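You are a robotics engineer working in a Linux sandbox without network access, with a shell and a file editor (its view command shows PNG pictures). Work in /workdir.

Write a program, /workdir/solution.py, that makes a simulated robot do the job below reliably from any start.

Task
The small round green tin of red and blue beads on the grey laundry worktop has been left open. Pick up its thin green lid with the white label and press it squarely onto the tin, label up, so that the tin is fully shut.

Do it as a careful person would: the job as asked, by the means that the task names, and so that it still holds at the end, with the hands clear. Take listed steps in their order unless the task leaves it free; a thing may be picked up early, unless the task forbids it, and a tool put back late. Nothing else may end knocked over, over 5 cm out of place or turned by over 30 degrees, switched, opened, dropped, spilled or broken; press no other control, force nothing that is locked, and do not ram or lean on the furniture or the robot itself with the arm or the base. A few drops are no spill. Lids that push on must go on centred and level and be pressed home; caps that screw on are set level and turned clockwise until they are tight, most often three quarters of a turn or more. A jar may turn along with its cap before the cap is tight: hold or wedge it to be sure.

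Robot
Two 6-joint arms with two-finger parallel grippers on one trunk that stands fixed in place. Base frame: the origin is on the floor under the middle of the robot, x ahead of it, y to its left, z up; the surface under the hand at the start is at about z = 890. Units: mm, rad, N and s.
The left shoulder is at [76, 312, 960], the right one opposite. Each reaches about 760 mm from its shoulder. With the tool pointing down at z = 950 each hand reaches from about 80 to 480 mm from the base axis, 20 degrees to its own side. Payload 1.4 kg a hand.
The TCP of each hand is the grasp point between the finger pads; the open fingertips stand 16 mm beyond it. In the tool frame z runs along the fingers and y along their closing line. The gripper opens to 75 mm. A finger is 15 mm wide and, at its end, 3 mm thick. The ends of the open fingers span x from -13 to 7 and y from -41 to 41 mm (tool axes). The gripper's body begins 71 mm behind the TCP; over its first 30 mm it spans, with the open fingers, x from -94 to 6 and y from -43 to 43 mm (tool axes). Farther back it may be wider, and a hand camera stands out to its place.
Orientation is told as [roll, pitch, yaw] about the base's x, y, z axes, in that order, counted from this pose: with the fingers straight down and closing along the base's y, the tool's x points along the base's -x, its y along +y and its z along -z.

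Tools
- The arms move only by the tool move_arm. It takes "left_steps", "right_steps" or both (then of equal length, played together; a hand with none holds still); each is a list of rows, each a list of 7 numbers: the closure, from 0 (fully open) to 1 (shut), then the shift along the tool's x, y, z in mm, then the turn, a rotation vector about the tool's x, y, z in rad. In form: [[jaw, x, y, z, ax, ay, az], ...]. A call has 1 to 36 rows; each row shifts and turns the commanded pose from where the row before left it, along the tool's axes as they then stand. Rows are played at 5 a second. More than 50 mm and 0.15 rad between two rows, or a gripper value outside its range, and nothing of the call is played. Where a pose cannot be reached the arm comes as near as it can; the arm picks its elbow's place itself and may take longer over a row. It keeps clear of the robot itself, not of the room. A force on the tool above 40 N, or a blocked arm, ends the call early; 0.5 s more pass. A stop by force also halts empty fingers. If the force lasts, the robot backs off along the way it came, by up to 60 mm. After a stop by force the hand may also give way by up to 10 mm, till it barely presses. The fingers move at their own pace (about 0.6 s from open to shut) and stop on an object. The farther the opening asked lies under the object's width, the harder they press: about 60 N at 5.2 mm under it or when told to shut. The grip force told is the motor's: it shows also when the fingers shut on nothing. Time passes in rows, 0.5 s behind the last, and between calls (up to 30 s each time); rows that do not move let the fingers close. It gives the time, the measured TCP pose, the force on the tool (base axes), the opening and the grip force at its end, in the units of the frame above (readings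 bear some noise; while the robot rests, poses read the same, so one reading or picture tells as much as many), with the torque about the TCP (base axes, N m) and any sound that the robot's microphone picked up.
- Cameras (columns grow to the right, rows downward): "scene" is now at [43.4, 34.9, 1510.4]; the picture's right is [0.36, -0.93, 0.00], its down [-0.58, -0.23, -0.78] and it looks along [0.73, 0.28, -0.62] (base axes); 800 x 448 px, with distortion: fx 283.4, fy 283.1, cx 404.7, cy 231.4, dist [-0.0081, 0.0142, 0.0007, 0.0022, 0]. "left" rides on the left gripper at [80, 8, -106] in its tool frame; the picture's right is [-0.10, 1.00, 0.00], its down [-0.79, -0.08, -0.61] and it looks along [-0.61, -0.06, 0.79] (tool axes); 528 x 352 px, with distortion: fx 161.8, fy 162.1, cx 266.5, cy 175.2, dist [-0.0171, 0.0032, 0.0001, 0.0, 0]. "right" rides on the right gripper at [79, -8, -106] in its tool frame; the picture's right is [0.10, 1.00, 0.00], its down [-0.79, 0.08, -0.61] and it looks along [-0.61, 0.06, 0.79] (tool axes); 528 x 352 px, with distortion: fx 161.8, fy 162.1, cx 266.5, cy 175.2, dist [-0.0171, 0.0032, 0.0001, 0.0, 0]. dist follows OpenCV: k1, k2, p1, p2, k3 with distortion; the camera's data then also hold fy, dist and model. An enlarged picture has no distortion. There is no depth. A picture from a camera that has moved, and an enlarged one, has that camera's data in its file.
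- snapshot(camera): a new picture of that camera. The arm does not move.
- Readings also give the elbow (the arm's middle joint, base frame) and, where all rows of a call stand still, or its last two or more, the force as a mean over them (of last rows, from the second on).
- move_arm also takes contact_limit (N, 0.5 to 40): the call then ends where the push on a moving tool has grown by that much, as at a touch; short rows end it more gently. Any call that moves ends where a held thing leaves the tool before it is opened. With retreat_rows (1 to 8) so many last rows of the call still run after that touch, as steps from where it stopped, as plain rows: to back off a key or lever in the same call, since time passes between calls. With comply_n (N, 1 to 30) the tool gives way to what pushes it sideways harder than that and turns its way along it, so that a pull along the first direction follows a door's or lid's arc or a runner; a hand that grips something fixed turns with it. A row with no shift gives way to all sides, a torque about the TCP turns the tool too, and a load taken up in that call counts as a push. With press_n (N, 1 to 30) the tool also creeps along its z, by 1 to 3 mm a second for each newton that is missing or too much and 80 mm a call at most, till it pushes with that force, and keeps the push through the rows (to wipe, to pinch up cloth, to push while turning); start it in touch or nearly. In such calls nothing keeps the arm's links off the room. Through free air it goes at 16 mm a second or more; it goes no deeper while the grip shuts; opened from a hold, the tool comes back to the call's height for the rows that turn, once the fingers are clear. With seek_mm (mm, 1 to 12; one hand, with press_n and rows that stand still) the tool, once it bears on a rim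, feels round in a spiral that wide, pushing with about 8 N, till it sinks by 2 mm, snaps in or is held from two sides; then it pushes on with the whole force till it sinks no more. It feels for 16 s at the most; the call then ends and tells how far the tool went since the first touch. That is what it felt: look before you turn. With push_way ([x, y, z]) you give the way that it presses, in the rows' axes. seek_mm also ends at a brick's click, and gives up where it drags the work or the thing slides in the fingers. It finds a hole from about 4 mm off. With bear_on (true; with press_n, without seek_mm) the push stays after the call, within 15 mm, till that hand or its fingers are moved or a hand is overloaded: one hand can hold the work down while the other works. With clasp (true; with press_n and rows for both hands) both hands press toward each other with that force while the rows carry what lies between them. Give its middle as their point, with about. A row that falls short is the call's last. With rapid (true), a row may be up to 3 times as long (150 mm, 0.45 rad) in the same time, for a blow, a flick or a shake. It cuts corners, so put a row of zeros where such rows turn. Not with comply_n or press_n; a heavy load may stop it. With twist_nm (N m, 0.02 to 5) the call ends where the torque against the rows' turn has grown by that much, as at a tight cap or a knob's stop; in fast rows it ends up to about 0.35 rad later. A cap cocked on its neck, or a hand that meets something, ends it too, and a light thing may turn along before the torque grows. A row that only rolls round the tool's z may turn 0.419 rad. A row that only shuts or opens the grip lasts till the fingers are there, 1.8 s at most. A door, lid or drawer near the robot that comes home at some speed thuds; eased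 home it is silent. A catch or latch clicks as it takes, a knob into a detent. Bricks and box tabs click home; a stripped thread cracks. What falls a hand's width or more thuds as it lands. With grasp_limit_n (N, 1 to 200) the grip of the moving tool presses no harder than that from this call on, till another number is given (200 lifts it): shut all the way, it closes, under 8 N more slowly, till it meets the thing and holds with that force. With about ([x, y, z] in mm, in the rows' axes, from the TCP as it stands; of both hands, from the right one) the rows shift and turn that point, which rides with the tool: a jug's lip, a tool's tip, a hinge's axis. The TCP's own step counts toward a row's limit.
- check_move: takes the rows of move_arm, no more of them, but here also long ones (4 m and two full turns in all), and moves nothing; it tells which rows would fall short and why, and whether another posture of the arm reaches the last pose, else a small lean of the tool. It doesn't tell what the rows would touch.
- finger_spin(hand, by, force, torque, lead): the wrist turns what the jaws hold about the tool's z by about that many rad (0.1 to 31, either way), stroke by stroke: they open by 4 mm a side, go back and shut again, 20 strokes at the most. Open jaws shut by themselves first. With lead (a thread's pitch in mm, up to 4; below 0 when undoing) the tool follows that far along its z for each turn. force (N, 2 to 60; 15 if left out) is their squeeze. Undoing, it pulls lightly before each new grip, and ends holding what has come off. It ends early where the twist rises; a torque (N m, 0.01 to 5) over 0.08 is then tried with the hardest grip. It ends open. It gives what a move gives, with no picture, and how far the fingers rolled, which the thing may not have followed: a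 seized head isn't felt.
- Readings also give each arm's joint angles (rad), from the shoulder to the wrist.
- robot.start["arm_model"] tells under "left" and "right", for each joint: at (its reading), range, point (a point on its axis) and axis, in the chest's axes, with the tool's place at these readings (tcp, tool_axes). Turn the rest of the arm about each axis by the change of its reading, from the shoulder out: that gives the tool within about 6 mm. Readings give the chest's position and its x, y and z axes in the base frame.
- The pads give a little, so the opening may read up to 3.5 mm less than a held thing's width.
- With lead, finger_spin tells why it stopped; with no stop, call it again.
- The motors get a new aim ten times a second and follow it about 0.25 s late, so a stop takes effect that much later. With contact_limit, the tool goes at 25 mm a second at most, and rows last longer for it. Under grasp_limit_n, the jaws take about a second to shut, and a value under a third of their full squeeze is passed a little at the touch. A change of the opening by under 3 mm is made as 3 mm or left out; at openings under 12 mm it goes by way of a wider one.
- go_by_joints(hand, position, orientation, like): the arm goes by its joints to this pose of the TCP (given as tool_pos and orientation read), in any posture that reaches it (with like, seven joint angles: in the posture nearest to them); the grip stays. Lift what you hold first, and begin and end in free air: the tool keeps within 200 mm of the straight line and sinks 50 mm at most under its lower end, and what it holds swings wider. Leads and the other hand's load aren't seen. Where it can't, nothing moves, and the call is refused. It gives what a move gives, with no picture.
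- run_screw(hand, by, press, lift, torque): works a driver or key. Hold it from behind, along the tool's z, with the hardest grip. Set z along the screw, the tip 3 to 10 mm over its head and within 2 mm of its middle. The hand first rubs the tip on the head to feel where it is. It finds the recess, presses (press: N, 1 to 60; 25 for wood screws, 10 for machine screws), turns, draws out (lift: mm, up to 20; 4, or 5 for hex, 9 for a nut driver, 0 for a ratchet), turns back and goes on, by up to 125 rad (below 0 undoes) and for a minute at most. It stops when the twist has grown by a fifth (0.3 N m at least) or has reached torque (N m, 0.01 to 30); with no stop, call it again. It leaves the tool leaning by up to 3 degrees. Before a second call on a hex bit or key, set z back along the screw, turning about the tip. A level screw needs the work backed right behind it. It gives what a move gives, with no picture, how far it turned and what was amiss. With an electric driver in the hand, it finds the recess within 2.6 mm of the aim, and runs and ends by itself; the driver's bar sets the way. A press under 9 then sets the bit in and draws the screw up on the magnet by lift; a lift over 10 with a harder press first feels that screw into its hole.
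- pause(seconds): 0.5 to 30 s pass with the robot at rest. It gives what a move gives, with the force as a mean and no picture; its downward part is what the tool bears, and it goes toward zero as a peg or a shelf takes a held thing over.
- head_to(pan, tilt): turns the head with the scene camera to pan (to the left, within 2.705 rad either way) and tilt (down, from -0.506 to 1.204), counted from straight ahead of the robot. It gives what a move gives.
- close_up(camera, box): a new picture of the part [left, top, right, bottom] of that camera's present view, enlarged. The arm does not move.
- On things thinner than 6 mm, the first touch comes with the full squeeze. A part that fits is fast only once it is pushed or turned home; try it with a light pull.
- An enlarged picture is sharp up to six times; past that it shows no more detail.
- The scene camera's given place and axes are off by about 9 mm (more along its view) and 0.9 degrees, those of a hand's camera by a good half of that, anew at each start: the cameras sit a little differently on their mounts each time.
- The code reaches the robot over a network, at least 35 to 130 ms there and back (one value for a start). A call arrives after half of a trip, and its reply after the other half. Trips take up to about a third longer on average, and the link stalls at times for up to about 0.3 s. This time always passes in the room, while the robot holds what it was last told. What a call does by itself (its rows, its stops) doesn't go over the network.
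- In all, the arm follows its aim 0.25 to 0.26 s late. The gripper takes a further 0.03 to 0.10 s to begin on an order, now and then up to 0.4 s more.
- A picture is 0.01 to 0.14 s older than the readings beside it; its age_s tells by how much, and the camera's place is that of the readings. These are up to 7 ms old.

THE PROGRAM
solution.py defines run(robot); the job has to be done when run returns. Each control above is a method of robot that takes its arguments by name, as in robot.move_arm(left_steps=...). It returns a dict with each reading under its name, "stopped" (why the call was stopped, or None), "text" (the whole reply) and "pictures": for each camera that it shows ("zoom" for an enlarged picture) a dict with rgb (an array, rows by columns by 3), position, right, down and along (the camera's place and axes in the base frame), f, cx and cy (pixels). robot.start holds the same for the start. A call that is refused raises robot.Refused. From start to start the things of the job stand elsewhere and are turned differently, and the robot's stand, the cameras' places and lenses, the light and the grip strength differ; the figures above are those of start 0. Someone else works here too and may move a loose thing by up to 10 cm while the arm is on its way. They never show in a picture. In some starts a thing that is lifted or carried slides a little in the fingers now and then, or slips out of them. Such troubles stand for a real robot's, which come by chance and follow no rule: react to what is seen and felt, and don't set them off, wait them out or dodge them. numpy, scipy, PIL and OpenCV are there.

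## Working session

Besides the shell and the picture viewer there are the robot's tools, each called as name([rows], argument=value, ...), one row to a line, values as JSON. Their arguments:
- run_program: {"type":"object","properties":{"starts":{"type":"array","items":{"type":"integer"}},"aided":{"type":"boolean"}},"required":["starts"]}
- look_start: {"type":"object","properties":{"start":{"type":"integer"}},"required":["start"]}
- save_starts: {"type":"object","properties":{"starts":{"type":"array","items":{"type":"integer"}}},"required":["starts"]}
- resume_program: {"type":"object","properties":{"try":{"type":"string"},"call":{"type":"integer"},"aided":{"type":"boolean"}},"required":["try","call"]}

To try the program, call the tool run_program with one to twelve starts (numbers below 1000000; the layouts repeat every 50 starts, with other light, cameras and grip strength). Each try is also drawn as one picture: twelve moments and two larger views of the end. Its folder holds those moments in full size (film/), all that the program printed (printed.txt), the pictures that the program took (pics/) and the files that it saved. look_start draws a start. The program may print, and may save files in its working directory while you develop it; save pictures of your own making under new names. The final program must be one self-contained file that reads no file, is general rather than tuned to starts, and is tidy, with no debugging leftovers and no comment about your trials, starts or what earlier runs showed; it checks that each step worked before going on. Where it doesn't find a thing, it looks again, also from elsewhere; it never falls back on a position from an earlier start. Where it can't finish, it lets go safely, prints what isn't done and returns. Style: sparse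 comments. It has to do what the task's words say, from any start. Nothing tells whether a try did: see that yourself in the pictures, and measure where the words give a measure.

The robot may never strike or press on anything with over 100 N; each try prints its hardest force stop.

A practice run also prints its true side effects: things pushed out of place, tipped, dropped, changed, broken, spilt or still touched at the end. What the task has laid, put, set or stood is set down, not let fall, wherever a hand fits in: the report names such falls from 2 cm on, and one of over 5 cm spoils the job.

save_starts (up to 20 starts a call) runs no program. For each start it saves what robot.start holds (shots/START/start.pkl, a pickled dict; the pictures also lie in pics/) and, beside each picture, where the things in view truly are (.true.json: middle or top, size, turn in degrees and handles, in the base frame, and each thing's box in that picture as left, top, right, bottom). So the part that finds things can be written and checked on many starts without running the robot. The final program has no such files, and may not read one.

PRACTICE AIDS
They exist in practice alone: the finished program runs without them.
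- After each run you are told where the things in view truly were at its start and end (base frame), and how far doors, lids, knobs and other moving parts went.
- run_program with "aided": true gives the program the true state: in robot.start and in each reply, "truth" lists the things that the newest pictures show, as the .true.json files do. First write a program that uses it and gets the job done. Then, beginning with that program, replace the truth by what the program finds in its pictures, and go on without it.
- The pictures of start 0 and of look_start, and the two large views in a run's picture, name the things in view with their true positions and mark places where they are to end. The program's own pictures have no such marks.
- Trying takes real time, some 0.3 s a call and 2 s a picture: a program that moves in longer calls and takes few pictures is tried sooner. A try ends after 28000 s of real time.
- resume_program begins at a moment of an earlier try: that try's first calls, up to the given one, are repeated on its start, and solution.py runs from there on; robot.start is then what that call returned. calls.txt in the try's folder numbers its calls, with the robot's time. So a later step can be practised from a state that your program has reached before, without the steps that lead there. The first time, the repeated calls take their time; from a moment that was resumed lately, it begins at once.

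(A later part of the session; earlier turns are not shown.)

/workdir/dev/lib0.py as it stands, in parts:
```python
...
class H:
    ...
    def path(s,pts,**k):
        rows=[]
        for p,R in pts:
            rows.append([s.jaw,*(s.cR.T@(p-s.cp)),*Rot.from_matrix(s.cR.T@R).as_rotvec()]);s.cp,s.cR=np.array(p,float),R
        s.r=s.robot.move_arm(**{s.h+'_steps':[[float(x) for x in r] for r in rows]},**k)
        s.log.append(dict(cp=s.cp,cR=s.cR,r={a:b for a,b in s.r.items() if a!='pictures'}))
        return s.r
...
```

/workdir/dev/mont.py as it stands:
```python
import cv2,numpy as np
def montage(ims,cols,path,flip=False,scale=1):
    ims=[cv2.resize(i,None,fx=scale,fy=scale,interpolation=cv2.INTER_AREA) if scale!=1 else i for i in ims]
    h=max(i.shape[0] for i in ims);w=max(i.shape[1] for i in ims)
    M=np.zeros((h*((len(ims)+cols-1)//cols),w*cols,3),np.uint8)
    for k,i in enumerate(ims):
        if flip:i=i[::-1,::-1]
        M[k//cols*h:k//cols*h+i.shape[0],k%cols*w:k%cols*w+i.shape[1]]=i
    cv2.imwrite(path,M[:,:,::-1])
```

```bash
cd /workdir/dev; cat > p1_vision.py <<'E'
"""Pick up the green lid and press it onto the tin of beads.

Lengths are in mm. A pose is a pair (rotation matrix, position). The lid's and
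the tin's own frames have their origin in the middle of their top face, z up.
"""
from collections import namedtuple

import cv2
import numpy as np
from scipy import ndimage
from scipy.spatial.transform import Rotation

TABLE_Z = 890.0
LID_R, LID_H, LID_FACETS = 29.0, 5.0, 20
TIN_R, TIN_H, BEADS_R = 27.5, 18.0, 26.0
BEVEL = 1.5
LABEL = np.array([19.4, 7.8])
UP = np.array([0.0, 0.0, 1.0])

Pose = namedtuple("Pose", "R p")


def turn(vector):
    return cv2.Rodrigues(np.asarray(vector, float))[0]


def rotvec(R):
    return Rotation.from_matrix(R).as_rotvec()


def unit(v):
    return v / (np.linalg.norm(v, axis=-1, keepdims=True) + 1e-12)


def angle(a, b):
    return np.arctan2(np.linalg.norm(np.cross(a, b)), a @ b)


def aligning(a, b):
    """The shortest rotation that takes direction a to direction b."""
    return turn(unit(np.cross(a, b)) * angle(a, b))


def chain(a, b):
    return Pose(a.R @ b.R, a.R @ b.p + a.p)


def inverse(a):
    return Pose(a.R.T, -a.R.T @ a.p)


def apply(a, points):
    return points @ a.R.T + a.p


def ring(radius, z, n):
    a = np.arange(n) * 2 * np.pi / n
    return np.c_[radius * np.cos(a), radius * np.sin(a), np.full(n, z)]


def bevelled(radius, height, n):
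    return np.vstack([ring(radius - BEVEL, 0, n), ring(radius, -BEVEL, n),
                      ring(radius, BEVEL - height, n), ring(radius - BEVEL, -height, n)])


LID_BODY = bevelled(LID_R, LID_H, LID_FACETS)
TIN_BODY = bevelled(TIN_R * 0.992, TIN_H, 60)
BEADS = ring(BEADS_R, 0, 60)
LABEL_CORNERS = np.c_[np.array([[1, 1], [-1, 1], [-1, -1], [1, -1]]) * LABEL, np.zeros(4)]


# ---------------------------------------------------------------- seeing

class View:
    """One picture with its colour classes; 3D points are in the camera's frame."""

    def __init__(self, picture):
        rgb = picture["rgb"].astype(np.float32)
        self.size = np.array(rgb.shape[1::-1])
        self.f = np.array([picture["f"], picture.get("fy", picture["f"])])
        self.centre = np.array([picture["cx"], picture["cy"]])
        axes = np.c_[picture["right"], picture["down"], picture["along"]]
        self.camera = Pose(turn(rotvec(axes)), np.array(picture["position"], float))
        soft = cv2.GaussianBlur(rgb, (0, 0), 0.9)
        few = soft[::4, ::4].reshape(-1, 3)
        grey = few[(np.ptp(few, axis=1) < 0.09 * few.sum(1)) & (few.sum(1) > 170)]
        white = np.median(grey, axis=0) if len(grey) > 50 else np.full(3, 128.0)
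        gain = (white.mean() / white).astype(np.float32)
        self.rgb = rgb * gain
        r, g, b = np.moveaxis(soft * gain, 2, 0)
        total = r + g + b + 25
        self.light = (r + g + b) / np.float32(white.sum())
        self.green = (g - np.maximum(r, b)) / total
        self.teal = (b - r) / total
        self.bead = (np.maximum(r, b) - g - 3 * np.maximum(g - b - 3, 0)) / total

    def project(self, points):
        return points[..., :2] / points[..., 2:] * self.f + self.centre

    def ray(self, pixels):
        xy = (np.asarray(pixels, float) - self.centre) / self.f
        return np.concatenate([xy, np.ones_like(xy[..., :1])], axis=-1)

    def inside(self, pixels, margin=0):
        return np.all((pixels >= margin) & (pixels <= self.size - 1 - margin), axis=-1)

    def profiles(self, image, pixels, normals, offsets):
        at = (pixels[:, None] + normals[:, None] * np.asarray(offsets)[None, :, None]).astype(np.float32)
        return cv2.remap(image, at[..., 0], at[..., 1], cv2.INTER_LINEAR, borderMode=cv2.BORDER_REPLICATE)

    def mask(self, kind):
        if kind == "beads":
            return self.bead > 0.06
        green = (self.green > 0.03) & (self.teal < 0.13)
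        if kind == "green":
            return green
        if kind == "black":
            return (self.light < 0.3) & ~green & (self.bead < 0.06)
        return ~green & (self.bead < 0.06) & (self.light > 0.55)

    def class_edges(self, mask, pixels, normals, reach):
        """Offsets along the normals at which the mask is left, and whether it is."""
        offsets = np.arange(-reach - 3, reach + 3.1)
        rows = self.profiles(mask.astype(np.float32), pixels, normals, offsets)
        step = rows[:, :-5] + rows[:, 1:-4] + rows[:, 2:-3] - rows[:, 3:-2] - rows[:, 4:-1] - rows[:, 5:]
        where = offsets[2:-3] + 0.5
        best = (step - abs(where) / reach).argmax(1)
        return where[best], step[np.arange(len(rows)), best] > 1.5

    def sharp_edges(self, pixels, normals, reach=2.0):
        """Sub-pixel offsets of the steepest change of colour, and its size."""
        offsets = np.arange(-reach - 1.5, reach + 1.6, 0.5)
        rows = self.profiles(self.rgb, pixels, normals, offsets)
        change = rows[:, :3].mean(1) - rows[:, -3:].mean(1)
        slope = -ndimage.gaussian_filter1d((rows * unit(change)[:, None]).sum(2), 1.3, axis=1, order=1)
        i = slope[:, 3:-3].argmax(1) + 3
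        a, b, c = (slope[np.arange(len(i)), i + k] for k in (-1, 0, 1))
        shift = np.clip((a - c) / np.minimum(a - 2 * b + c, -1e-6), -2, 2)
        return offsets[i] + 0.25 * shift, np.linalg.norm(change, axis=1)


def blobs(mask, least):
    found = cv2.findContours(mask.astype(np.uint8), cv2.RETR_LIST, cv2.CHAIN_APPROX_NONE)[0]
    found = [c for c in found if -cv2.contourArea(c, True) >= least]
    return sorted(found, key=cv2.contourArea, reverse=True)[:40]


def filled(view, outline, grow=0):
    image = np.zeros(view.size[::-1], np.uint8)
    hull = cv2.convexHull(np.round(outline).astype(np.int32))
    cv2.fillConvexPoly(image, hull, 1)
    if grow:
        cv2.polylines(image, [hull], True, 1, 2 * int(grow))
    return image > 0


def label_outlines(view):
    """Pale patches with green around them."""
    green = view.mask("green")
    closed = cv2.morphologyEx(green.astype(np.uint8), cv2.MORPH_CLOSE, np.ones((2, 2)))
    found = []
    for outline in blobs((closed == 0) & (view.bead < 0.06), 6):
        patch = filled(view, outline)
        if patch.sum() > 0.15 * patch.size or cv2.contourArea(outline) < 0.6 * patch.sum():
            continue
        around = filled(view, outline, max(2, 0.06 * np.sqrt(patch.sum()))) & ~patch
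        pale = np.percentile(view.light[patch], 70)
        if green[around].mean() > 0.7 and pale > 1.4 * np.median(view.light[around]):
            found.append(outline[:, 0].astype(float))
    return found


def bead_outlines(view):
    """Patches of red and blue beside some green."""
    green = view.mask("green")
    found = []
    for outline in blobs(view.mask("beads"), 12):
        patch = filled(view, outline)
        tint = view.teal[patch]
        around = filled(view, outline, max(3, 0.15 * np.sqrt(patch.sum()))) & ~patch
        if tint.min() < -0.1 and tint.max() > -0.02 and np.ptp(tint) > 0.15 and green[around].mean() > 0.04:
            found.append(outline[:, 0].astype(float))
    return found


def silhouette(view, pose, body, spacing=3.0):
    """Evenly spread points of a convex body's outline, and their outward normals in the picture."""
    pixels = view.project(apply(pose, body))
    order = cv2.convexHull(pixels.astype(np.float32), returnPoints=False)[:, 0]
    a, b = order, np.roll(order, -1)
    sides = pixels[b] - pixels[a]
    lengths = np.linalg.norm(sides, axis=1)
    ends = np.cumsum(lengths)
    along = np.linspace(0, ends[-1], int(np.clip(ends[-1] / spacing, 24, 320)), endpoint=False) + 0.5
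    i = np.minimum(np.searchsorted(ends, along), len(ends) - 1)
    share = (1 - (ends[i] - along) / np.maximum(lengths[i], 1e-9))[:, None]
    return body[a[i]] * (1 - share) + body[b[i]] * share, unit(sides[i] @ np.array([[0, -1], [1, 0]]))


def track(view, pose, kind, up, firmness=3.0, hidden=None, reaches=(10, 5, 3, 0, 0, 0)):
    """Fit the lid or the tin to the picture's edges. Returns the pose and the share of edges that agree.

    up is the expected normal, held with the given firmness; hidden marks pixels that something else covers.
    """
    green, black = view.mask("green"), view.mask("black")
    if kind == "lid":
        parts = [(LABEL_CORNERS, ~green, 1.0), (LID_BODY, green, 1.0)]
    else:
        beads = view.mask("beads")
        parts = [(BEADS, beads, 1.0), (TIN_BODY, green, 0.4)]
    for reach in reaches:
        if not 40 < pose.p[2] < 3000:
            return pose, 0.0
        points, normals, edges, weights, seen = [], [], [], [], []
        for body, mask, weight in parts:
            P, n = silhouette(view, pose, body)
            px = view.project(apply(pose, P))
            clear = view.inside(px, 4)
            if hidden is not None:
                clear &= view.profiles(hidden.astype(np.float32), px, n, [-3, 0, 3]).max(1) < 0.5
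            if body is TIN_BODY:
                clear &= P[:, 2] < -0.5 * BEVEL
            good = clear & (view.profiles(black.astype(np.float32), px, n, [3, 6]).min(1) < 0.5)
            if reach:
                offset, found = view.class_edges(mask, px, n, reach)
            else:
                offset, contrast = view.sharp_edges(px, n)
                found = (contrast > 12) & (view.profiles(mask.astype(np.float32), px, n, [-5, -3, -2]).max(1) > 0.5)
            w = np.where(P[:, 2] < -1.5 * BEVEL, 0.25, weight)
            points.append(P), normals.append(n), edges.append(px + n * offset[:, None])
            weights.append(w * (good & found)), seen.append(w * clear)
        P, n, edge, w, seen = map(np.concatenate, (points, normals, edges, weights, seen))
        if np.count_nonzero(w) < 20:
            return pose, 0.0
        scale = max(0.5 * reach, 0.6)
        for _ in range(4):
            X = apply(pose, P)
            miss = ((edge - view.project(X)) * n).sum(1)
            pull = n * view.f / X[:, 2:]
            pull = np.c_[pull, -(pull * X[:, :2]).sum(1) / X[:, 2]]
            J = np.c_[pull, np.cross(P, pull @ pose.R)]
            root = np.sqrt(w / (1 + (miss / scale) ** 2) ** 2)
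            own_up = pose.R.T @ up
            prior = np.diag([0.02, 0.02, 0.02, firmness * 10, firmness * 10, 1.0 if kind == "lid" else 1e4])
            want = np.array([0, 0, 0, -own_up[1], own_up[0], 0])
            step = np.linalg.lstsq(np.vstack([J * root[:, None], prior]),
                                   np.r_[miss * root, prior @ want], rcond=None)[0]
            pose = Pose(pose.R @ turn(step[3:]), pose.p + step[:3])
    return pose, float((w * (abs(miss) < 1.2)).sum() / max(seen.sum(), 1))


def lid_guesses(view, outline, up):
    hull = cv2.convexHull(outline.astype(np.float32))
    for slack in np.arange(0.01, 0.12, 0.005):
        quad = cv2.approxPolyDP(hull, slack * cv2.arcLength(hull, True), True)[:, 0]
        if len(quad) <= 4:
            break
    if len(quad) != 4:
        return []
    guesses = []
    for order in ([3, 2, 1, 0], [0, 3, 2, 1]):
        _, turns, shifts, _ = cv2.solvePnPGeneric(LABEL_CORNERS, view.ray(quad[order])[:, :2].copy(),
                                                  np.eye(3), None, flags=cv2.SOLVEPNP_IPPE)
        guesses += [Pose(turn(r.ravel()), t.ravel()) for r, t in zip(turns, shifts) if np.isfinite(r).all()]
    return sorted((g for g in guesses if angle(g.R[:, 2], up) < 1.0), key=lambda g: angle(g.R[:, 2], up))[:2]


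def tin_guesses(view, outline, up):
    rays = unit(view.ray(outline))
    middle = unit(view.ray((outline.min(0) + outline.max(0)) / 2))
    across = rays @ unit(np.cross(middle, up))
    return [Pose(aligning(UP, up), middle * 2 * BEADS_R / np.ptp(across))]


def find(view, kind, up, guess=None, hidden=None, firmness=3.0):
    """The pose of the lid or the tin in the camera's frame, or None."""
    outlines, guesser = (label_outlines, lid_guesses) if kind == "lid" else (bead_outlines, tin_guesses)
    guesses = [g for outline in outlines(view)[:2] for g in guesser(view, outline, up)]
    best, best_share = None, 0.5
    for start in ([guess] if guess else []) + guesses:
        pose, share = track(view, start, kind, up, firmness, hidden)
        if share > best_share:
            best, best_share = pose, share
        if best_share > 0.8:
            break
    find.share = best_share
    return best
E
cat > draw.py <<'E'
from mont import *
import json
def loadpic(path):
    d=json.load(open(path[:-4]+'.json'));d['rgb']=cv2.imread(path)[:,:,::-1].copy();return d
def overlay(S,v,items):
    im=np.clip(v.rgb,0,255).astype('uint8').copy()
    for kind,pose in items:
        if pose is None: continue
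        for b in ([S.LABEL_CORNERS,S.LID_BODY] if kind=='lid' else [S.BEADS,S.TIN_BODY]):
            P,n=S.silhouette(v,pose,b,6)
            for x,y in np.round(v.project(S.apply(pose,P))).astype(int):
                if 0<=x<im.shape[1] and 0<=y<im.shape[0]: im[y,x]=(255,255,0)
    return im
E
cat > an5.py <<'E'
import pickle,time
import p1_vision as S
from p1_vision import *
from draw import *
np.set_printoptions(linewidth=200,suppress=True,precision=2)
ims=[]
for s in (1,4,8,16):
  for l in pickle.load(open(f'../runs/005_start{s}/log.pkl','rb'))['out']:
    if l['tag']=='fing': continue
    t=time.time();v=View(l['pic']);k=l['tag'][:3];up=v.camera.R.T@UP
    p=find(v,k,up);t=time.time()-t
    if p: w=chain(v.camera,p);print(s,l['tag'],w.p,np.degrees(w.R[:2,2]),round(find.share,2),round(t,2))
    else: print(s,l['tag'],None)
    ims.append(overlay(S,v,[(k,p)]))
montage(ims,4,'../pics/a.png',scale=.75)
import json
for i in range(30):
    s=pickle.load(open(f'../shots/{i}/start.pkl','rb'));v=View(s['pictures']['scene'])
    T={t['name']:t for t in json.load(open(f'../shots/{i}/pics/000_scene.true.json'))['things']}
    o=[]
    for fn,nm,z in ((label_outlines,'notions tin lid',895),(bead_outlines,'small notions tin',908)):
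        a=[]
        for c in fn(v):
            r=v.camera.R@v.ray(c.mean(0));P=v.camera.p+r*(z-v.camera.p[2])/r[2];a.append(np.round(P[:2]-T[nm]['centre'][:2]).tolist() if nm in T else 'x')
        o.append(a)
    print(i,o)
E
python3 an5.py
```

```text
1 lid_hi [470.22  66.9  901.4 ] [0.17 0.24] 0.95 0.11
1 lid_lo [470.45  68.32 900.47] [0.18 0.24] 0.91 0.12
1 tin_hi [ 483.92 -100.39  908.26] [0.32 0.44] 0.69 0.07
1 tin_lo None
4 lid_hi [460.41  82.78 891.1 ] [ 3.55 -2.13] 0.92 0.1
4 lid_lo [462.73  81.43 890.15] [ 3.67 -2.17] 0.89 0.07
4 tin_hi None
4 tin_lo [628.    15.92 902.27] [ 3.59 -1.95] 0.68 0.07
8 lid_hi [506.64  68.97 902.86] [0.04 2.28] 0.93 0.09
8 lid_lo [506.85  71.18 900.75] [0.3  2.34] 0.91 0.06
8 tin_hi [602.05  39.52 923.73] [-1.13  3.18] 0.7 0.06
8 tin_lo [595.97  45.38 910.9 ] [0.52 2.42] 0.71 0.07
16 lid_hi [520.79  82.74 903.45] [ 0.33 -1.51] 0.96 0.07
16 lid_lo [521.24  82.24 902.29] [ 0.37 -1.54] 0.97 0.06
16 tin_hi [611.59 -84.27 910.61] [-0.38 -1.11] 0.82 0.07
16 tin_lo [ 636.72 -139.64  909.43] [-0.13 -1.09] 0.74 0.08
0 [[[-3.0, 1.0]], [[-4.0, 5.0]]]
1 [[[2.0, -2.0]], [[7.0, 2.0]]]
2 [[[-13.0, -10.0]], [[-13.0, -7.0]]]
3 [[[-2.0, -4.0]], [[-0.0, -3.0]]]
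4 [[[-16.0, -19.0]], [[-22.0, -18.0]]]
5 [[[-6.0, -3.0]], [[2.0, -0.0]]]
6 [[[-17.0, 8.0]], [[-14.0, 12.0]]]
7 [[[-15.0, -3.0]], [[-11.0, 1.0]]]
8 [[[10.0, -1.0]], [[20.0, 0.0]]]
9 [[[-11.0, 7.0]], [[-10.0, 10.0]]]
10 [[[-8.0, 26.0]], [[-4.0, 31.0]]]
11 [[[-5.0, 1.0]], [[-4.0, 4.0]]]
12 [[[-1.0, 16.0]], [[2.0, 17.0]]]
13 [[[15.0, 5.0]], [[17.0, 8.0]]]
14 [[[-0.0, -7.0]], [[-0.0, -3.0]]]
15 [[[8.0, -0.0]], [[14.0, -0.0]]]
16 [[[-18.0, -4.0]], [[-14.0, -3.0]]]
17 [[[-13.0, 1.0]], [[-7.0, 4.0]]]
18 [[[17.0, 2.0]], [[25.0, -2.0]]]
19 [[[17.0, -1.0]], [[16.0, -3.0]]]
20 [[[6.0, -2.0]], [[9.0, -3.0]]]
21 [[[-5.0, -8.0]], [[0.0, -5.0]]]
22 [[[-15.0, 5.0]], [[-10.0, 10.0]]]
23 [[[-13.0, 2.0]], [[-13.0, 10.0]]]
24 [[[-9.0, -6.0]], [[-7.0, -4.0]]]
25 [[[13.0, 0.0]], [[13.0, 3.0]]]
26 [[[13.0, -7.0]], [[20.0, -7.0]]]
27 [[[-1.0, -5.0]], [[4.0, -5.0]]]
28 [[[7.0, -12.0]], [[12.0, -13.0]]]
29 [[[10.0, -2.0]], [[21.0, -2.0]]]
```

View /workdir/pics/a.png

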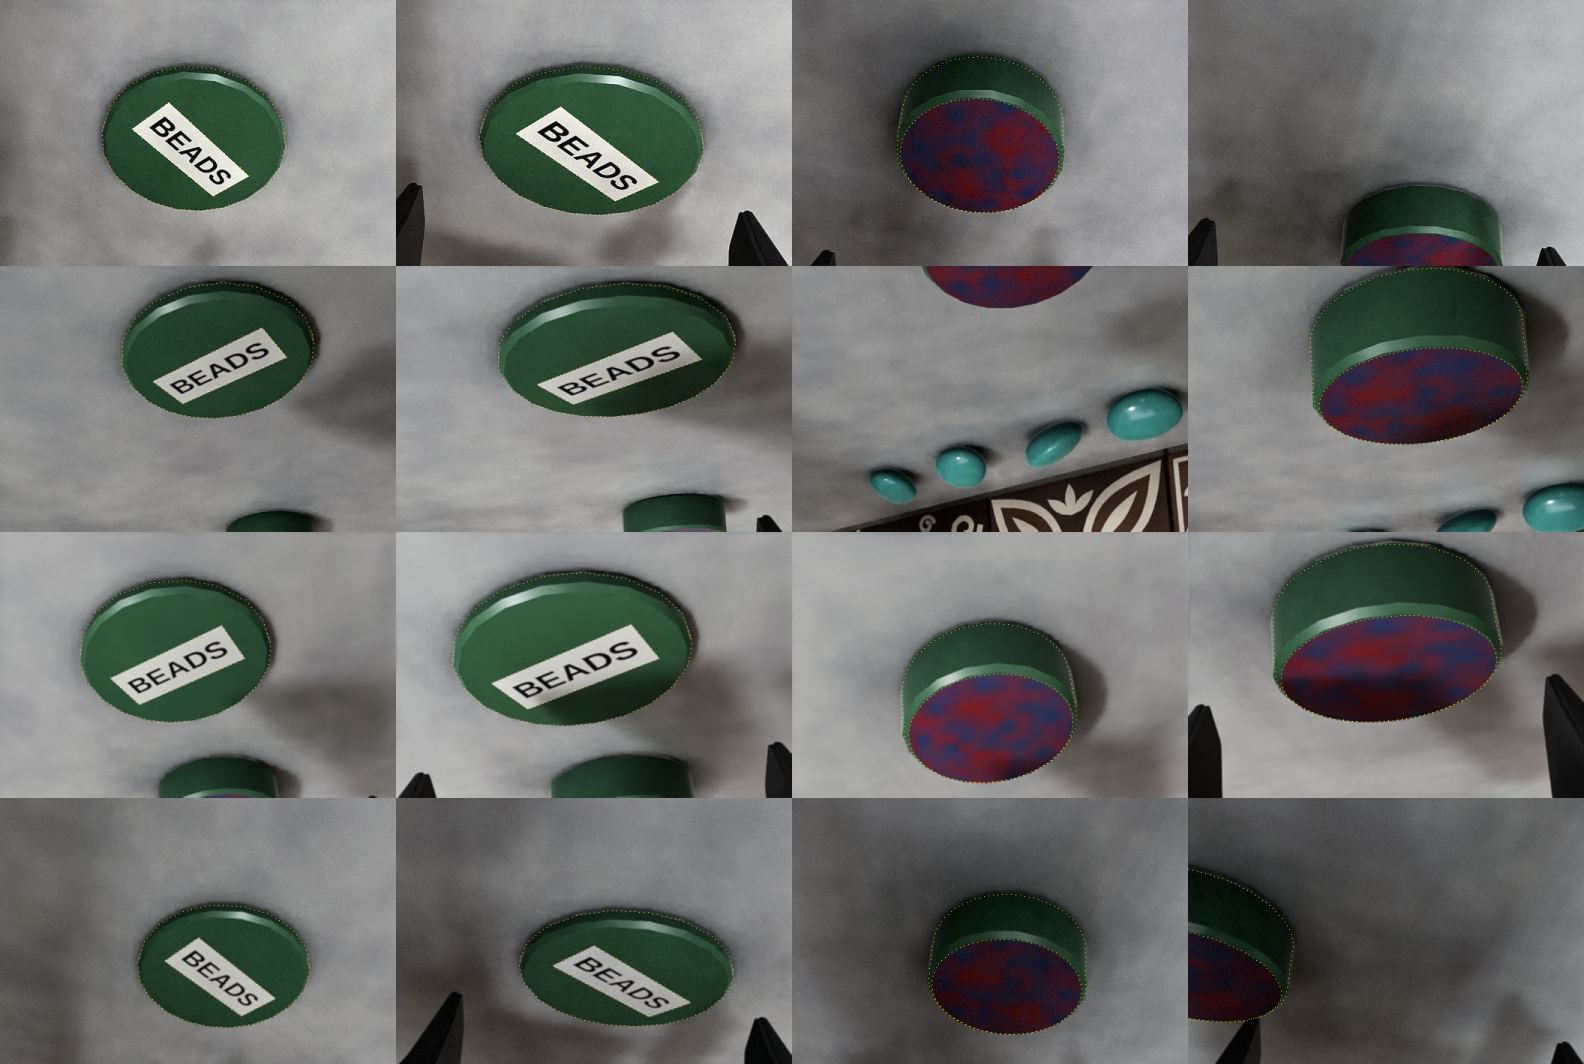

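```bash
cd /workdir/dev; cat > p2_arm.py <<'E'

def fingertips(view, expected):
    """The pixels of the two fingertips near the expected ones, or None."""
    black = cv2.morphologyEx(view.mask("black").astype(np.uint8), cv2.MORPH_OPEN, np.ones((2, 2)))
    across = unit(expected[1] - expected[0])
    down = np.array([-across[1], across[0]])
    per_mm = np.linalg.norm(expected[1] - expected[0]) / TIP_SPAN
    rows, columns = np.nonzero(black)
    pixels = np.c_[columns, rows].astype(float)
    tips = []
    for centre in expected:
        u, v = ((pixels - centre) @ np.c_[across, down] / per_mm).T
        near = (abs(u) < 22) & (v > -18) & (v < 30)
        patch = np.zeros_like(black)
        patch[rows[near], columns[near]] = 1
        labels = cv2.connectedComponents(patch)[1][rows, columns]
        if near.sum() < 100:
            return None
        own = labels == np.bincount(labels[near]).argmax()
        top = v[own].min()
        widths = [np.ptp(u[own & (abs(v - top - depth) < 0.5)], initial=None) if
                  (own & (abs(v - top - depth) < 0.5)).any() else 0 for depth in (2, 7)]
        if not (top > -17 and 1.5 < widths[0] < 6 and 4.5 < widths[1] < 12):
            return None
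        middle = u[own & (v < top + 1.2)].mean()
        tips.append(centre + per_mm * (middle * across + top * down))
    return np.array(tips)


# ---------------------------------------------------------------- moving

TOOL_DOWN = np.diag([-1.0, 1.0, -1.0])
JOINTS = [0, 1, 3, 4, 5, 6]
SLACK = np.array([0.004, 0.013, 0.010, 0.007, 0.005, 0.005])
STIFFNESS = np.array([80.0, 80.0, 80.0, 10.0, 10.0, 10.0])
TIP_SPAN = 77.5
TIP_NEAR, TIP_FAR = np.array([7.0, 0.0, 11.0]), np.array([-6.0, 0.0, 16.0])


class Trouble(Exception):
    """A step that did not work."""


def leaning(pitch, yaw):
    """Fingers leaning forward by pitch, heading along yaw, closing level."""
    return turn(UP * yaw) @ turn([0, -pitch, 0]) @ TOOL_DOWN


class Arm:
    """One arm. Its poses are the readings, corrected for the tilt that its camera has seen."""

    def __init__(self, robot, side):
        self.robot, self.side, self.reply = robot, side, robot.start
        model = robot.start["arm_model"][side]
        chest = Pose(np.array(robot.start["chest axes"], float).T, np.array(robot.start["chest position"]))
        self.q0 = np.array(model["at"])[JOINTS]
        self.low, self.high = np.array(model["range"])[JOINTS].T
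        self.points = apply(chest, np.array(model["point"])[JOINTS])
        self.axes = unit(np.array(model["axis"])[JOINTS]) @ chest.R.T
        self.tool0 = chain(chest, Pose(turn(rotvec(np.array(model["tool_axes"]).T)), np.array(model["tcp"])))
        self.shoulder = self.points[0]
        self.tilt = np.eye(3)
        self.jaw = 0.0
        self.aim = self.reading()
        self.lag_up, self.lag_down = SLACK.copy(), -SLACK
        self.wide = View(robot.start["pictures"][side])
        self.mount = chain(inverse(self.reading()), self.wide.camera)
        self.calibrated = False

    def read(self, name):
        return np.array(self.reply[f"{self.side}_{name}"])

    def reading(self):
        return Pose(Rotation.from_euler("xyz", self.read("orientation")).as_matrix() @ TOOL_DOWN,
                    self.read("tool_pos"))

    def pose(self):
        reading = self.reading()
        return Pose(reading.R @ self.tilt, reading.p)

    def as_read(self, pose):
        return Pose(pose.R @ self.tilt.T, pose.p)

    def camera(self):
        return chain(self.pose(), self.mount)

    def forward(self, q):
        """The tool's pose at these joint angles, and its Jacobian."""
        link, axes, points = Pose(np.eye(3), np.zeros(3)), [], []
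        for axis, point, change in zip(self.axes, self.points, q - self.q0):
            axes.append(link.R @ axis), points.append(apply(link, point))
            R = turn(axis * change)
            link = chain(link, Pose(R, point - R @ point))
        tool = chain(link, self.tool0)
        return tool, np.c_[np.cross(axes, tool.p - np.array(points)), axes].T

    def solve(self, pose, q=None):
        """Joint angles for a pose as read, and how far they miss it."""
        q = self.read("joint angles")[JOINTS] if q is None else q.copy()
        weight = np.array([1, 1, 1, 200, 200, 200.0])
        low = np.maximum(self.low, [-9, -9, 0.3, -9, -9, -9])
        for _ in range(30):
            tool, J = self.forward(q)
            miss = np.r_[pose.p - tool.p, rotvec(pose.R @ tool.R.T)] * weight
            if np.linalg.norm(miss) < 0.01:
                break
            J = J * weight[:, None]
            step = np.linalg.solve(J.T @ J + 10 * np.eye(6), J.T @ miss)
            q = np.clip(q + step / max(1, abs(step).max() / 0.3), low, self.high)
        return q, np.linalg.norm(miss)

    def joints(self):
        return self.solve(self.reading())[0]

    def play(self, aims, **options):
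        """Send commanded poses, one a row. Returns why the call was stopped, or None."""
        for first in range(0, len(aims), 36):
            rows, aim = [], self.aim
            for pose in aims[first:first + 36]:
                step = chain(inverse(aim), pose)
                rows.append([float(x) for x in (self.jaw, *step.p, *rotvec(step.R))])
                aim = pose
            self.reply = self.robot.move_arm(**{f"{self.side}_steps": rows}, **options)
            self.aim = self.reading() if self.reply["stopped"] else aim
            if self.reply["stopped"]:
                return self.reply["stopped"]
        return None

    def glide(self, aim, speed=20.0, **options):
        """Take the command along a straight line, starting and ending gently."""
        start = self.aim
        shift, spin = aim.p - start.p, rotvec(aim.R @ start.R.T)
        rows = int(np.ceil(1.6 * max(np.linalg.norm(shift) / speed, np.linalg.norm(spin) / 0.1, 0.1)))
        shares = (1 - np.cos(np.pi * np.arange(1, rows + 1) / rows)) / 2
        return self.play([Pose(turn(spin * s) @ start.R, start.p + shift * s) for s in shares], **options)

    def rest(self):
        for _ in range(6):
            before = self.read("tool_pos")
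            self.reply = self.robot.pause(seconds=0.5)
            if np.linalg.norm(self.read("tool_pos") - before) < 0.5:
                return

    def grip(self, jaw, **options):
        self.jaw = jaw
        self.play([self.aim], **options)

    def go(self, pose, within=3.0, rounds=4, speed=20.0):
        """Go to a pose, leading each joint by the lag that its friction has shown."""
        target = self.as_read(pose)
        goal, miss = self.solve(target)
        if miss > 5:
            raise Trouble("a pose is out of reach")
        for _ in range(rounds):
            here = self.reading()
            if np.linalg.norm(here.p - target.p) < within and np.linalg.norm(rotvec(here.R @ target.R.T)) < 0.004 + within / 200:
                break
            before, aim = self.joints(), self.solve(self.aim)[0]
            lead = np.where(goal > before, self.lag_up, self.lag_down)
            aim = np.where(abs(goal - before) > 0.001, goal + 0.85 * lead + 0.075 * (self.lag_up + self.lag_down), aim)
            stopped = self.glide(self.forward(aim)[0], speed)
            if stopped:
                raise Trouble(f"the {self.side} arm was stopped: {stopped}")
            if np.linalg.norm(here.p - target.p) > 8:
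                self.rest()
            after = self.joints()
            lag, moved = np.clip(aim - after, -4 * SLACK, 4 * SLACK), after - before
            self.lag_up = np.where(moved > 0.002, lag, np.maximum(self.lag_up, lag))
            self.lag_down = np.where(moved < -0.002, lag, np.minimum(self.lag_down, lag))
        return np.linalg.norm(self.reading().p - target.p)

    def close_up(self, pixel, width):
        width = np.clip(width, 88, self.wide.size[0])
        half = np.array([width / 2, width / 3])
        pixel = np.clip(pixel, half, self.wide.size - half)
        box = [int(round(x)) for x in (*(pixel - half), *(pixel + half))]
        return View(self.robot.close_up(camera=self.side, box=box)["pictures"]["zoom"])

    def calibrate(self):
        """Find where the camera really sits from the open fingertips."""
        tips = apply(inverse(self.mount), TIP_NEAR + np.outer([-0.5, 0.5], [0, TIP_SPAN, 0]))
        view = self.close_up(self.wide.project(tips).mean(0) + [0, 8], 150)
        found = fingertips(view, view.project(tips))
        if found is None:
            return False
        rays = unit(view.ray(found))
        normal = unit(np.cross(*rays))
        closing = self.mount.R[1]
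        true_closing = unit(closing - normal * (normal @ closing))
        depths = np.linalg.lstsq(np.c_[-rays[0], rays[1]], true_closing * TIP_SPAN, rcond=None)[0]
        R = self.mount.R @ aligning(true_closing, closing)
        p = TIP_NEAR - R @ (depths @ rays) / 2
        print('mount', np.round(p - self.mount.p, 1), np.degrees(angle(closing, true_closing)).round(2))
        if angle(closing, true_closing) > 0.04 or np.linalg.norm(p - self.mount.p) > 25:
            return False
        self.mount, self.calibrated = Pose(R, p), True
        return True

    def look(self, kind, near, width=100.0, cover=None, firmness=3.0):
        """Measure the lid or the tin in a close-up about where it is expected."""
        camera = self.camera()
        guess = chain(inverse(camera), near)
        middle = apply(guess, np.array([0, 0, -2.0 if kind == "lid" else -8.0]))
        if middle[2] < 40:
            return None
        self.view = view = self.close_up(self.wide.project(middle), width * self.wide.f[0] / middle[2])
        return self.measure(view, kind, near, cover, firmness)

    def measure(self, view, kind, near, cover=None, firmness=3.0):
        camera = self.camera()
        hidden = None
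        if cover is not None:
            hidden = filled(view, view.project(apply(chain(inverse(camera), cover), LID_BODY)), 3)
        seen = find(view, kind, camera.R.T @ near.R[:, 2], chain(inverse(camera), near), hidden, firmness)
        return seen and chain(camera, seen)

    def level_by(self, thing):
        """Take the thing as level and correct the tool's tilt; returns the thing's corrected pose."""
        pose = self.pose()
        own = chain(inverse(pose), thing)
        self.tilt = self.reading().R.T @ aligning(thing.R[:, 2], UP) @ pose.R
        return chain(self.pose(), own)

    def search(self, kind, near):
        """Find the lid or the tin anywhere in the hand camera's view."""
        view = View(self.robot.snapshot(camera=self.side)["pictures"][self.side])
        camera = self.camera()
        outlines = (label_outlines if kind == "lid" else bead_outlines)(view)
        for outline in outlines[:3]:
            pixel = (outline.min(0) + outline.max(0)) / 2
            width = np.ptp(outline, axis=0).max() * (3.2 if kind == "lid" else 2.2)
            self.view = self.close_up(pixel, max(width, 100))
            seen = find(self.view, kind, camera.R.T @ UP)
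            if seen:
                return chain(camera, seen)
        return None
E
sed -i 's/, initial=None) if/) if/' p2_arm.py
cat > x1.py <<'E'

np.set_printoptions(linewidth=200,suppress=True,precision=2)
def grip_pose(lid,pitch,yaw,height=0.,back=0.):
    R=leaning(pitch,yaw);tips=np.array([TIP_NEAR,TIP_FAR])@R.T
    p=lid.p-tips.mean(0);p[2]=lid.p[2]-LID_H-tips[:,2].min()+height
    return Pose(R,p-back*np.array([np.cos(yaw),np.sin(yaw),0]))
def rel(arm,thing):
    t=arm.pose();yaw=np.arctan2(-t.R[0,1],t.R[1,1]);M=turn(-UP*yaw)
    tips=apply(t,np.array([TIP_NEAR+[0,-30,0],TIP_NEAR+[0,30,0],TIP_FAR]))
    return f'tips-thing {M@((tips[:2].mean(0)+tips[2])/2-thing.p)} heights {(tips-thing.p)@thing.R[:,2]} n {np.degrees(M@thing.R[:,2])[:2]} P {thing.p} sh {find.share:.2f} F {M@arm.read("wrist_force")}'
def say(arm,tag):
    snd=[l for l in arm.reply['text'].split('\n') if not l.startswith(('left','right','chest','head','clock'))]
    print(tag,arm.reply['clock'],'w',arm.read('grip_width'),arm.read('grasp_force'),'F',arm.read('wrist_force'),'p',arm.read('tool_pos'),snd)
def force(arm,F,point,base):
    q=arm.joints();tool,J=arm.forward(q);r=tool.R@point
    tau=J.T@np.r_[F,np.cross(r,F)]/1000
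    return arm.forward(base+tau/STIFFNESS)[0]
def run(robot):
    T={t['name']:t for t in robot.start['truth']}
    lid=Pose(np.eye(3),np.array(T['notions tin lid']['centre'])+[0,0,3]);tin=Pose(np.eye(3),np.array(T['small notions tin']['centre'])+[0,0,9])
    best=min((max(np.linalg.norm(x.p[:2]-[60,y]) for x in (lid,tin)),h) for h,y in (('left',300),('right',-300)))
    arm=Arm(robot,best[1]);pitch=np.radians(np.clip((best[0]-580)/4.5+30,27,45));print(best,np.degrees(pitch))
    robot.head_to(pan=0,tilt=.85)
    head=lambda P:np.arctan2(*(P.p-arm.shoulder)[1::-1])
    here=arm.pose()
    if here.p[2]<1000: arm.go(Pose(here.R,np.r_[here.p[0]-10,here.p[1],1000]),10,1)
    yaw=head(lid)
    arm.go(grip_pose(lid,pitch,yaw,60,30),5,2);lid=arm.level_by(arm.search('lid',lid));print(rel(arm,lid))
    arm.go(grip_pose(lid,pitch,yaw,25,5));print(arm.calibrate());lid=arm.level_by(arm.search('lid',lid));print(rel(arm,lid))
    for h in (10,4,1,-1,-3):
        e=arm.go(grip_pose(lid,pitch,yaw,h),.8,4 if h>2 else 2);lid=arm.level_by(arm.look('lid',lid));print(h,round(e,1),rel(arm,lid))
    arm.grip(1.,grasp_limit_n=20);say(arm,'grip');lid=arm.look('lid',lid);print(rel(arm,lid))
    held=chain(inverse(arm.pose()),lid);here=arm.pose()
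    arm.go(Pose(here.R,here.p+[0,0,45]),3,2);say(arm,'lift');lid=arm.look('lid',chain(arm.pose(),held));print(rel(arm,lid))
    held=chain(inverse(arm.pose()),lid);yaw=head(tin);u=np.array([np.cos(yaw),np.sin(yaw),0]);v=np.cross(UP,u)
    def over(h,back=0):
        R=leaning(pitch,yaw);R=aligning(R@held.R[:,2],UP)@R
        return Pose(R,tin.p+UP*(LID_H+h)-u*back-R@held.p+OFF[0]*u+OFF[1]*v)
    def both():
        lid=arm.look('lid',chain(arm.pose(),held),110);tin2=arm.measure(arm.view,'tin',tin,lid) ;s=find.share
        return lid,tin2
    arm.go(over(35,25),5,2);tin=arm.level_by(arm.search('tin',tin));print(rel(arm,tin))
    for h in (25,15,10,6,3,1,-1,-3,-5):
        e=arm.go(over(h),.7,4 if h>2 else 1)
        lid=arm.look('lid',chain(arm.pose(),held));held=chain(inverse(arm.pose()),lid);s=find.share
        t=arm.look('tin',tin,cover=lid,firmness=10)
        if t and h>12: tin=arm.level_by(t);lid=chain(arm.pose(),held)
        M=np.array([u,v,UP])
        print(h,round(e,1),'held',held.p,round(s,2),'lid-tin',M@(lid.p-tin.p),t and M@(lid.p-t.p),round(find.share,2),'n',np.degrees(M@lid.R[:,2])[:2],t and np.degrees(M@t.R[:,2])[:2]);say(arm,'   ')
    base=arm.solve(arm.aim)[0]
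    for f in (3,6,10,15,20,25):
        arm.glide(force(arm,np.array([0,0,-f]),held.p,base));arm.rest()
        lid=arm.look('lid',chain(arm.pose(),held));held=chain(inverse(arm.pose()),lid)
        print(f,'held',held.p,'lid-tin',M@(lid.p-tin.p),'n',np.degrees(M@lid.R[:,2])[:2]);say(arm,'   ')
    arm.glide(arm.forward(base)[0]);arm.grip(0.);say(arm,'open')
    here=arm.pose();arm.go(Pose(here.R,here.p+[0,0,25]-u*10),3,2);print(rel(arm,arm.look('lid',lid)))
E
cat > mk.sh <<'E'
cd /workdir/dev; cat "$@" > ../solution.py
E
echo "OFF=(0,0)" > off.py; sh mk.sh p1_vision.py p2_arm.py off.py x1.py
```

```text
(no output)
```

run_program(starts=[9], aided=true)

```text
start 9: the program ran to its end; ended at 84 s after 111 calls; force stops 0; side effects: none; picture: runs/006_start9/film.png
truly, at the start (base frame, mm): small notions tin middle [515.0, 1.0, 899.0], turned -136.0 degrees; thimble middle [517.0, -200.0, 900.0], turned 90.0 degrees; sock middle [547.0, 395.0, 895.0], its own corners (two of the hem, then the upper outer ends) [[699.0, 513.0, 899.0], [497.0, 470.0, 892.0], [432.0, 232.0, 893.0], [511.0, 218.0, 894.0]], the middle of its top edge [576.0, 438.0, 892.0], 100% lying open; notions tin lid middle [470.0, 70.0, 892.0], turned 90.0 degrees; washing machine power button middle [304.0, -250.0, 760.0], slid to -0.0 (shut 0.0, open 2.0); washing machine start button middle [304.0, -355.0, 760.0], slid to -0.0 (shut 0.0, open 2.0); laundry capsule middle [795.0, -183.0, 898.0], turned 151.0 degrees; washing machine soap drawer middle [387.0, 86.0, 770.0], slid to 0.0 (shut 0.0, open 200.0); laundry capsule middle [793.0, -122.0, 899.0], turned 131.0 degrees; washing machine program dial middle [296.0, -95.0, 776.0], turned to -0.0 degrees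 (shut 0.0, open 315.0); laundry capsule middle [800.0, -57.0, 898.0], turned 111.0 degrees; laundry capsule middle [793.0, 0.0, 899.0], turned 90.0 degrees
truly, at the end (base frame, mm): small notions tin middle [541.0, 60.0, 899.0], turned -143.0 degrees; notions tin lid middle [544.0, 57.0, 910.0], turned 94.0 degrees; thimble middle [517.0, -200.0, 900.0], turned 90.0 degrees; washing machine soap drawer middle [387.0, 86.0, 770.0], slid to 0.0 (shut 0.0, open 200.0); laundry capsule middle [793.0, 0.0, 899.0], turned 90.0 degrees; washer water valve middle [795.0, 120.0, 1078.0], turned to 0.0 degrees (shut 0.0, open 90.0); laundry capsule middle [800.0, -57.0, 898.0], turned 111.0 degrees; sock middle [547.0, 395.0, 895.0], its own corners (two of the hem, then the upper outer ends) [[699.0, 513.0, 899.0], [497.0, 470.0, 892.0], [432.0, 232.0, 893.0], [511.0, 218.0, 894.0]], the middle of its top edge [576.0, 438.0, 892.0], 100% lying open; washing machine program dial middle [296.0, -95.0, 776.0], turned to -0.0 degrees (shut 0.0, open 315.0); laundry capsule middle [793.0, -122.0, 899.0], turned 131.0 degrees; washing machine power button middle [304.0, -250.0, 760.0], slid to -0.0 (shut 0.0, open 2.0); washing machine start button middle [304.0, -355.0, 760.0], slid to -0.0 (shut 0.0, open 2.0); laundry capsule middle [795.0, -183.0, 898.0], turned 151.0 degrees
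truly, parts that move: washing machine power button slides from 0 (shut) to 2 (open) mm: -0 at the start, -0 to -0 on the way, -0 at the end; washing machine start button slides from 0 (shut) to 2 (open) mm: -0 at the start, -0 to -0 on the way, -0 at the end; washing machine soap drawer slides from 0 (shut) to 200 (open) mm: 0 at the start, 0 to 0 on the way, 0 at the end; washing machine program dial turns from 0 (shut) to 315 (open) degrees: -0 at the start, -0 to -0 on the way, -0 at the end; washer water valve turns from 0 (shut) to 90 (open) degrees: 0 at the start, 0 to 0 on the way, 0 at the end
9.03] [-1.4  -1.91 29.11] 0.66 n [0.12 0.63] [ 0.25 -0.59]
    43.0 w 57.4 20.1 F [-4.7  2.  -1.8] p [530.2  64.9 948.6] []
15 1.6 held [-3.12 -4.69 14.42] 0.84 lid-tin [ 1.04  0.83 20.2 ] [ 0.95  0.95 20.16] 0.57 n [ 0.17 -0.5 ] [-0.16  0.22]
    47.8 w 57.4 19.5 F [ 3.3 -1.7  0.8] p [532.3  64.6 941.1] []
10 0.6 held [-3.13 -4.69 14.43] 0.83 lid-tin [-0.24 -0.38 14.66] [ 0.1  -1.21 15.07] 0.65 n [0.06 0.06] [-0.18  0.17]
    51.5 w 57.4 20.2 F [-4.7  1.6 -1.9] p [530.6  64.4 935.5] []
6 0.6 held [-3.13 -4.69 14.43] 0.83 lid-tin [ 0.25 -0.11 11.62] [ 0.42 -1.2  11.27] 0.6 n [-0.29  0.06] [-0.14  0.25]
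    52.6 w 57.4 20.3 F [ 8.8 -4.3  1.6] p [531.1  64.4 932.4] []
3 0.8 held [-3.08 -4.68 14.37] 0.85 lid-tin [0.73 0.24 8.14] [ 0.67 -0.87  8.53] 0.65 n [-0.22  0.05] [-0.07  0.34]
    56.0 w 57.4 20.4 F [ 8.3 -3.9  1.5] p [531.8  64.4 928.9] []
1 0.7 held [-3.08 -4.68 14.37] 0.84 lid-tin [ 0.28 -0.36  6.5 ] None 0.5 n [0.01 0.  ] None
    57.1 w 57.4 19.7 F [-0.5  0.2 -0.6] p [531.1  64.1 927.3] []
-1 2.2 held [-3.07 -4.67 14.34] 0.86 lid-tin [ 0.41 -0.53  6.16] None 0.5 n [-0.4   0.07] None
    58.2 w 57.4 19.8 F [0.4 0.6 1.5] p [531.1  63.9 926.9] []
-3 3.5 held [-3.08 -4.67 14.34] 0.87 lid-tin [ 0.47 -0.15  5.61] None 0.5 n [-0.17  0.06] None
    59.3 w 57.4 20.2 F [0.6 0.8 2.7] p [531.3  64.2 926.3] []
-5 6.3 held [-3.08 -4.68 14.36] 0.88 lid-tin [3.76 0.72 5.2 ] [ 0.99 -0.94  6.72] 0.6 n [-0.1   0.13] [-0.    0.08]
    60.4 w 57.4 20.3 F [ 5.4 -3.7  5. ] p [534.4  63.2 925.8] []
3 held [-3.06 -4.68 14.29] lid-tin [3.45 0.08 4.36] n [0.15 0.26]
    62.7 w 57.4 20.0 F [-2.6  0.3  5. ] p [533.8  62.8 924.9] []
6 held [-3.09 -4.67 14.25] lid-tin [3.13 0.01 3.59] n [0.2 0.3]
    64.8 w 57.4 20.0 F [ 3.1 -1.2 10.4] p [533.5  62.9 924.1] []
10 held [-3.13 -4.66 14.17] lid-tin [ 2.56 -0.1   2.56] n [0.38 0.32]
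    67.0 w 57.4 20.2 F [ 1.4 -0.5 12.5] p [533.   63.1 923. ] []
15 held [-4.67 -4.64 11.65] lid-tin [1.08 1.08 0.86] n [0.94 0.35]
    69.3 w 57.5 20.7 F [-3.1  0.4 14.9] p [532.4  64.9 918.5] []
20 held [-5.35 -4.63 10.36] lid-tin [-0.75  0.77 -2.2 ] n [1.43 0.39]
    71.7 w 57.5 20.5 F [-1.8  0.3 20.2] p [530.8  65.6 914.1] []
25 held [-5.66 -4.62  9.82] lid-tin [-1.54  1.08 -5.53] n [1.83 0.42]
    75.2 w 57.5 21.6 F [ 0.4 -0.7 23.9] p [530.3  66.3 910.2] []
open 79.3 w 74.5 0.1 F [-2.4  0.9  0.9] p [533.5  64.4 920.2] []
tips-thing [-15.3    5.06  18.12] heights [16.75 17.97 19.14] n [-0.31  0.49] P [540.7   55.22 916.4 ] sh 0.91 F [3.69 0.02 0.9 ]
```

```bash
cd /workdir/runs/006_start9; head -16 printed.txt; cd ../../dev; cat > show.py <<'E'
import sys,glob
from draw import *
run=sys.argv[1];fs=sorted(glob.glob(f'/workdir/runs/{run}/pics/*_zoom.png'));print(len(fs))
idx=[int(x) for x in sys.argv[2].split(',')]
print([fs[i][-12:] for i in idx])
montage([loadpic(fs[i])['rgb'] for i in idx],int(sys.argv[3]) if len(sys.argv)>3 else 3,'/workdir/pics/a.png',flip=True,scale=float(sys.argv[4]) if len(sys.argv)>4 else .8)
E
python3 show.py 006_start9 7,8,9,11,13,21,-7,-2,-1
```

```text
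(np.float64(544.45018137567), 'left') 27.0
tips-thing [-29.06   4.16  52.19] heights [50.96 51.95 52.93] n [0. 0.] P [465.99  66.39 898.26] sh 0.92 F [-3.62  0.97 -1.  ]
False
tips-thing [-6.03  1.34 21.41] heights [20.38 21.06 22.11] n [0. 0.] P [466.06  65.11 897.61] sh 0.81 F [-4.9   0.33 -1.2 ]
10 0.9 tips-thing [-0.61 -0.11  5.73] heights [4.88 5.14 6.45] n [0. 0.] P [466.25  65.56 897.01] sh 0.74 F [-2.29  0.2  -0.8 ]
4 1.8 tips-thing [-0.1   0.64  1.31] heights [0.37 0.8  2.03] n [-0.  0.] P [466.58  66.   896.84] sh 0.75 F [-4.73 -0.35 -0.5 ]
1 2.6 tips-thing [ 1.07  0.23 -0.66] heights [-1.61 -1.24  0.11] n [0. 0.] P [466.81  66.76 896.54] sh 0.76 F [-3.19  0.16  1.2 ]
-1 4.4 tips-thing [ 0.98  0.26 -0.58] heights [-1.49 -1.19  0.19] n [-0.  0.] P [466.98  66.79 896.16] sh 0.75 F [-3.23 -0.78  2.9 ]
-3 6.1 tips-thing [ 1.    0.3  -0.61] heights [-1.55 -1.21  0.16] n [-0.  0.] P [467.05  66.67 895.5 ] sh 0.75 F [ 2.53 -0.42 10.5 ]
grip 26.1 w 57.5 19.7 F [-4.2  0.6  5.9] p [466.   71.5 907.2] []
tips-thing [-3.84  4.71 -0.73] heights [-1.92 -1.21  0.12] n [0.06 0.09] P [472.26  62.77 895.77] sh 0.71 F [-3.96 -1.52  5.9 ]
lift 31.6 w 57.4 20.3 F [-2.6  2.1 -2.4] p [466.4  70.1 954.5] []
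tips-thing [-3.56  4.68 -0.9 ] heights [-2.06 -1.4  -0.02] n [-0.13  0.2 ] P [472.49  61.48 943.27] sh 0.84 F [-3.29  0.58 -2.4 ]
tips-thing [-18.11 -50.78  31.79] heights [30.76 31.33 32.54] n [ 0. -0.] P [536.52  54.93 909.28] sh 0.63 F [-1.16  0.31 -3.2 ]
25 2.3 held [-3.1  -4.68 14.4 ] 0.85 lid-tin [-1.57 -1.49 29.03] [-1.4  -1.91 29.11] 0.66 n [0.12 0.63] [ 0.25 -0.59]
    43.0 w 57.4 20.1 F [-4.7  2.  -1.8] p [530.2  64.9 948.6] []
36
['034_zoom.png', '036_zoom.png', '042_zoom.png', '057_zoom.png', '065_zoom.png', '085_zoom.png', '099_zoom.png', '117_zoom.png', '126_zoom.png']
```

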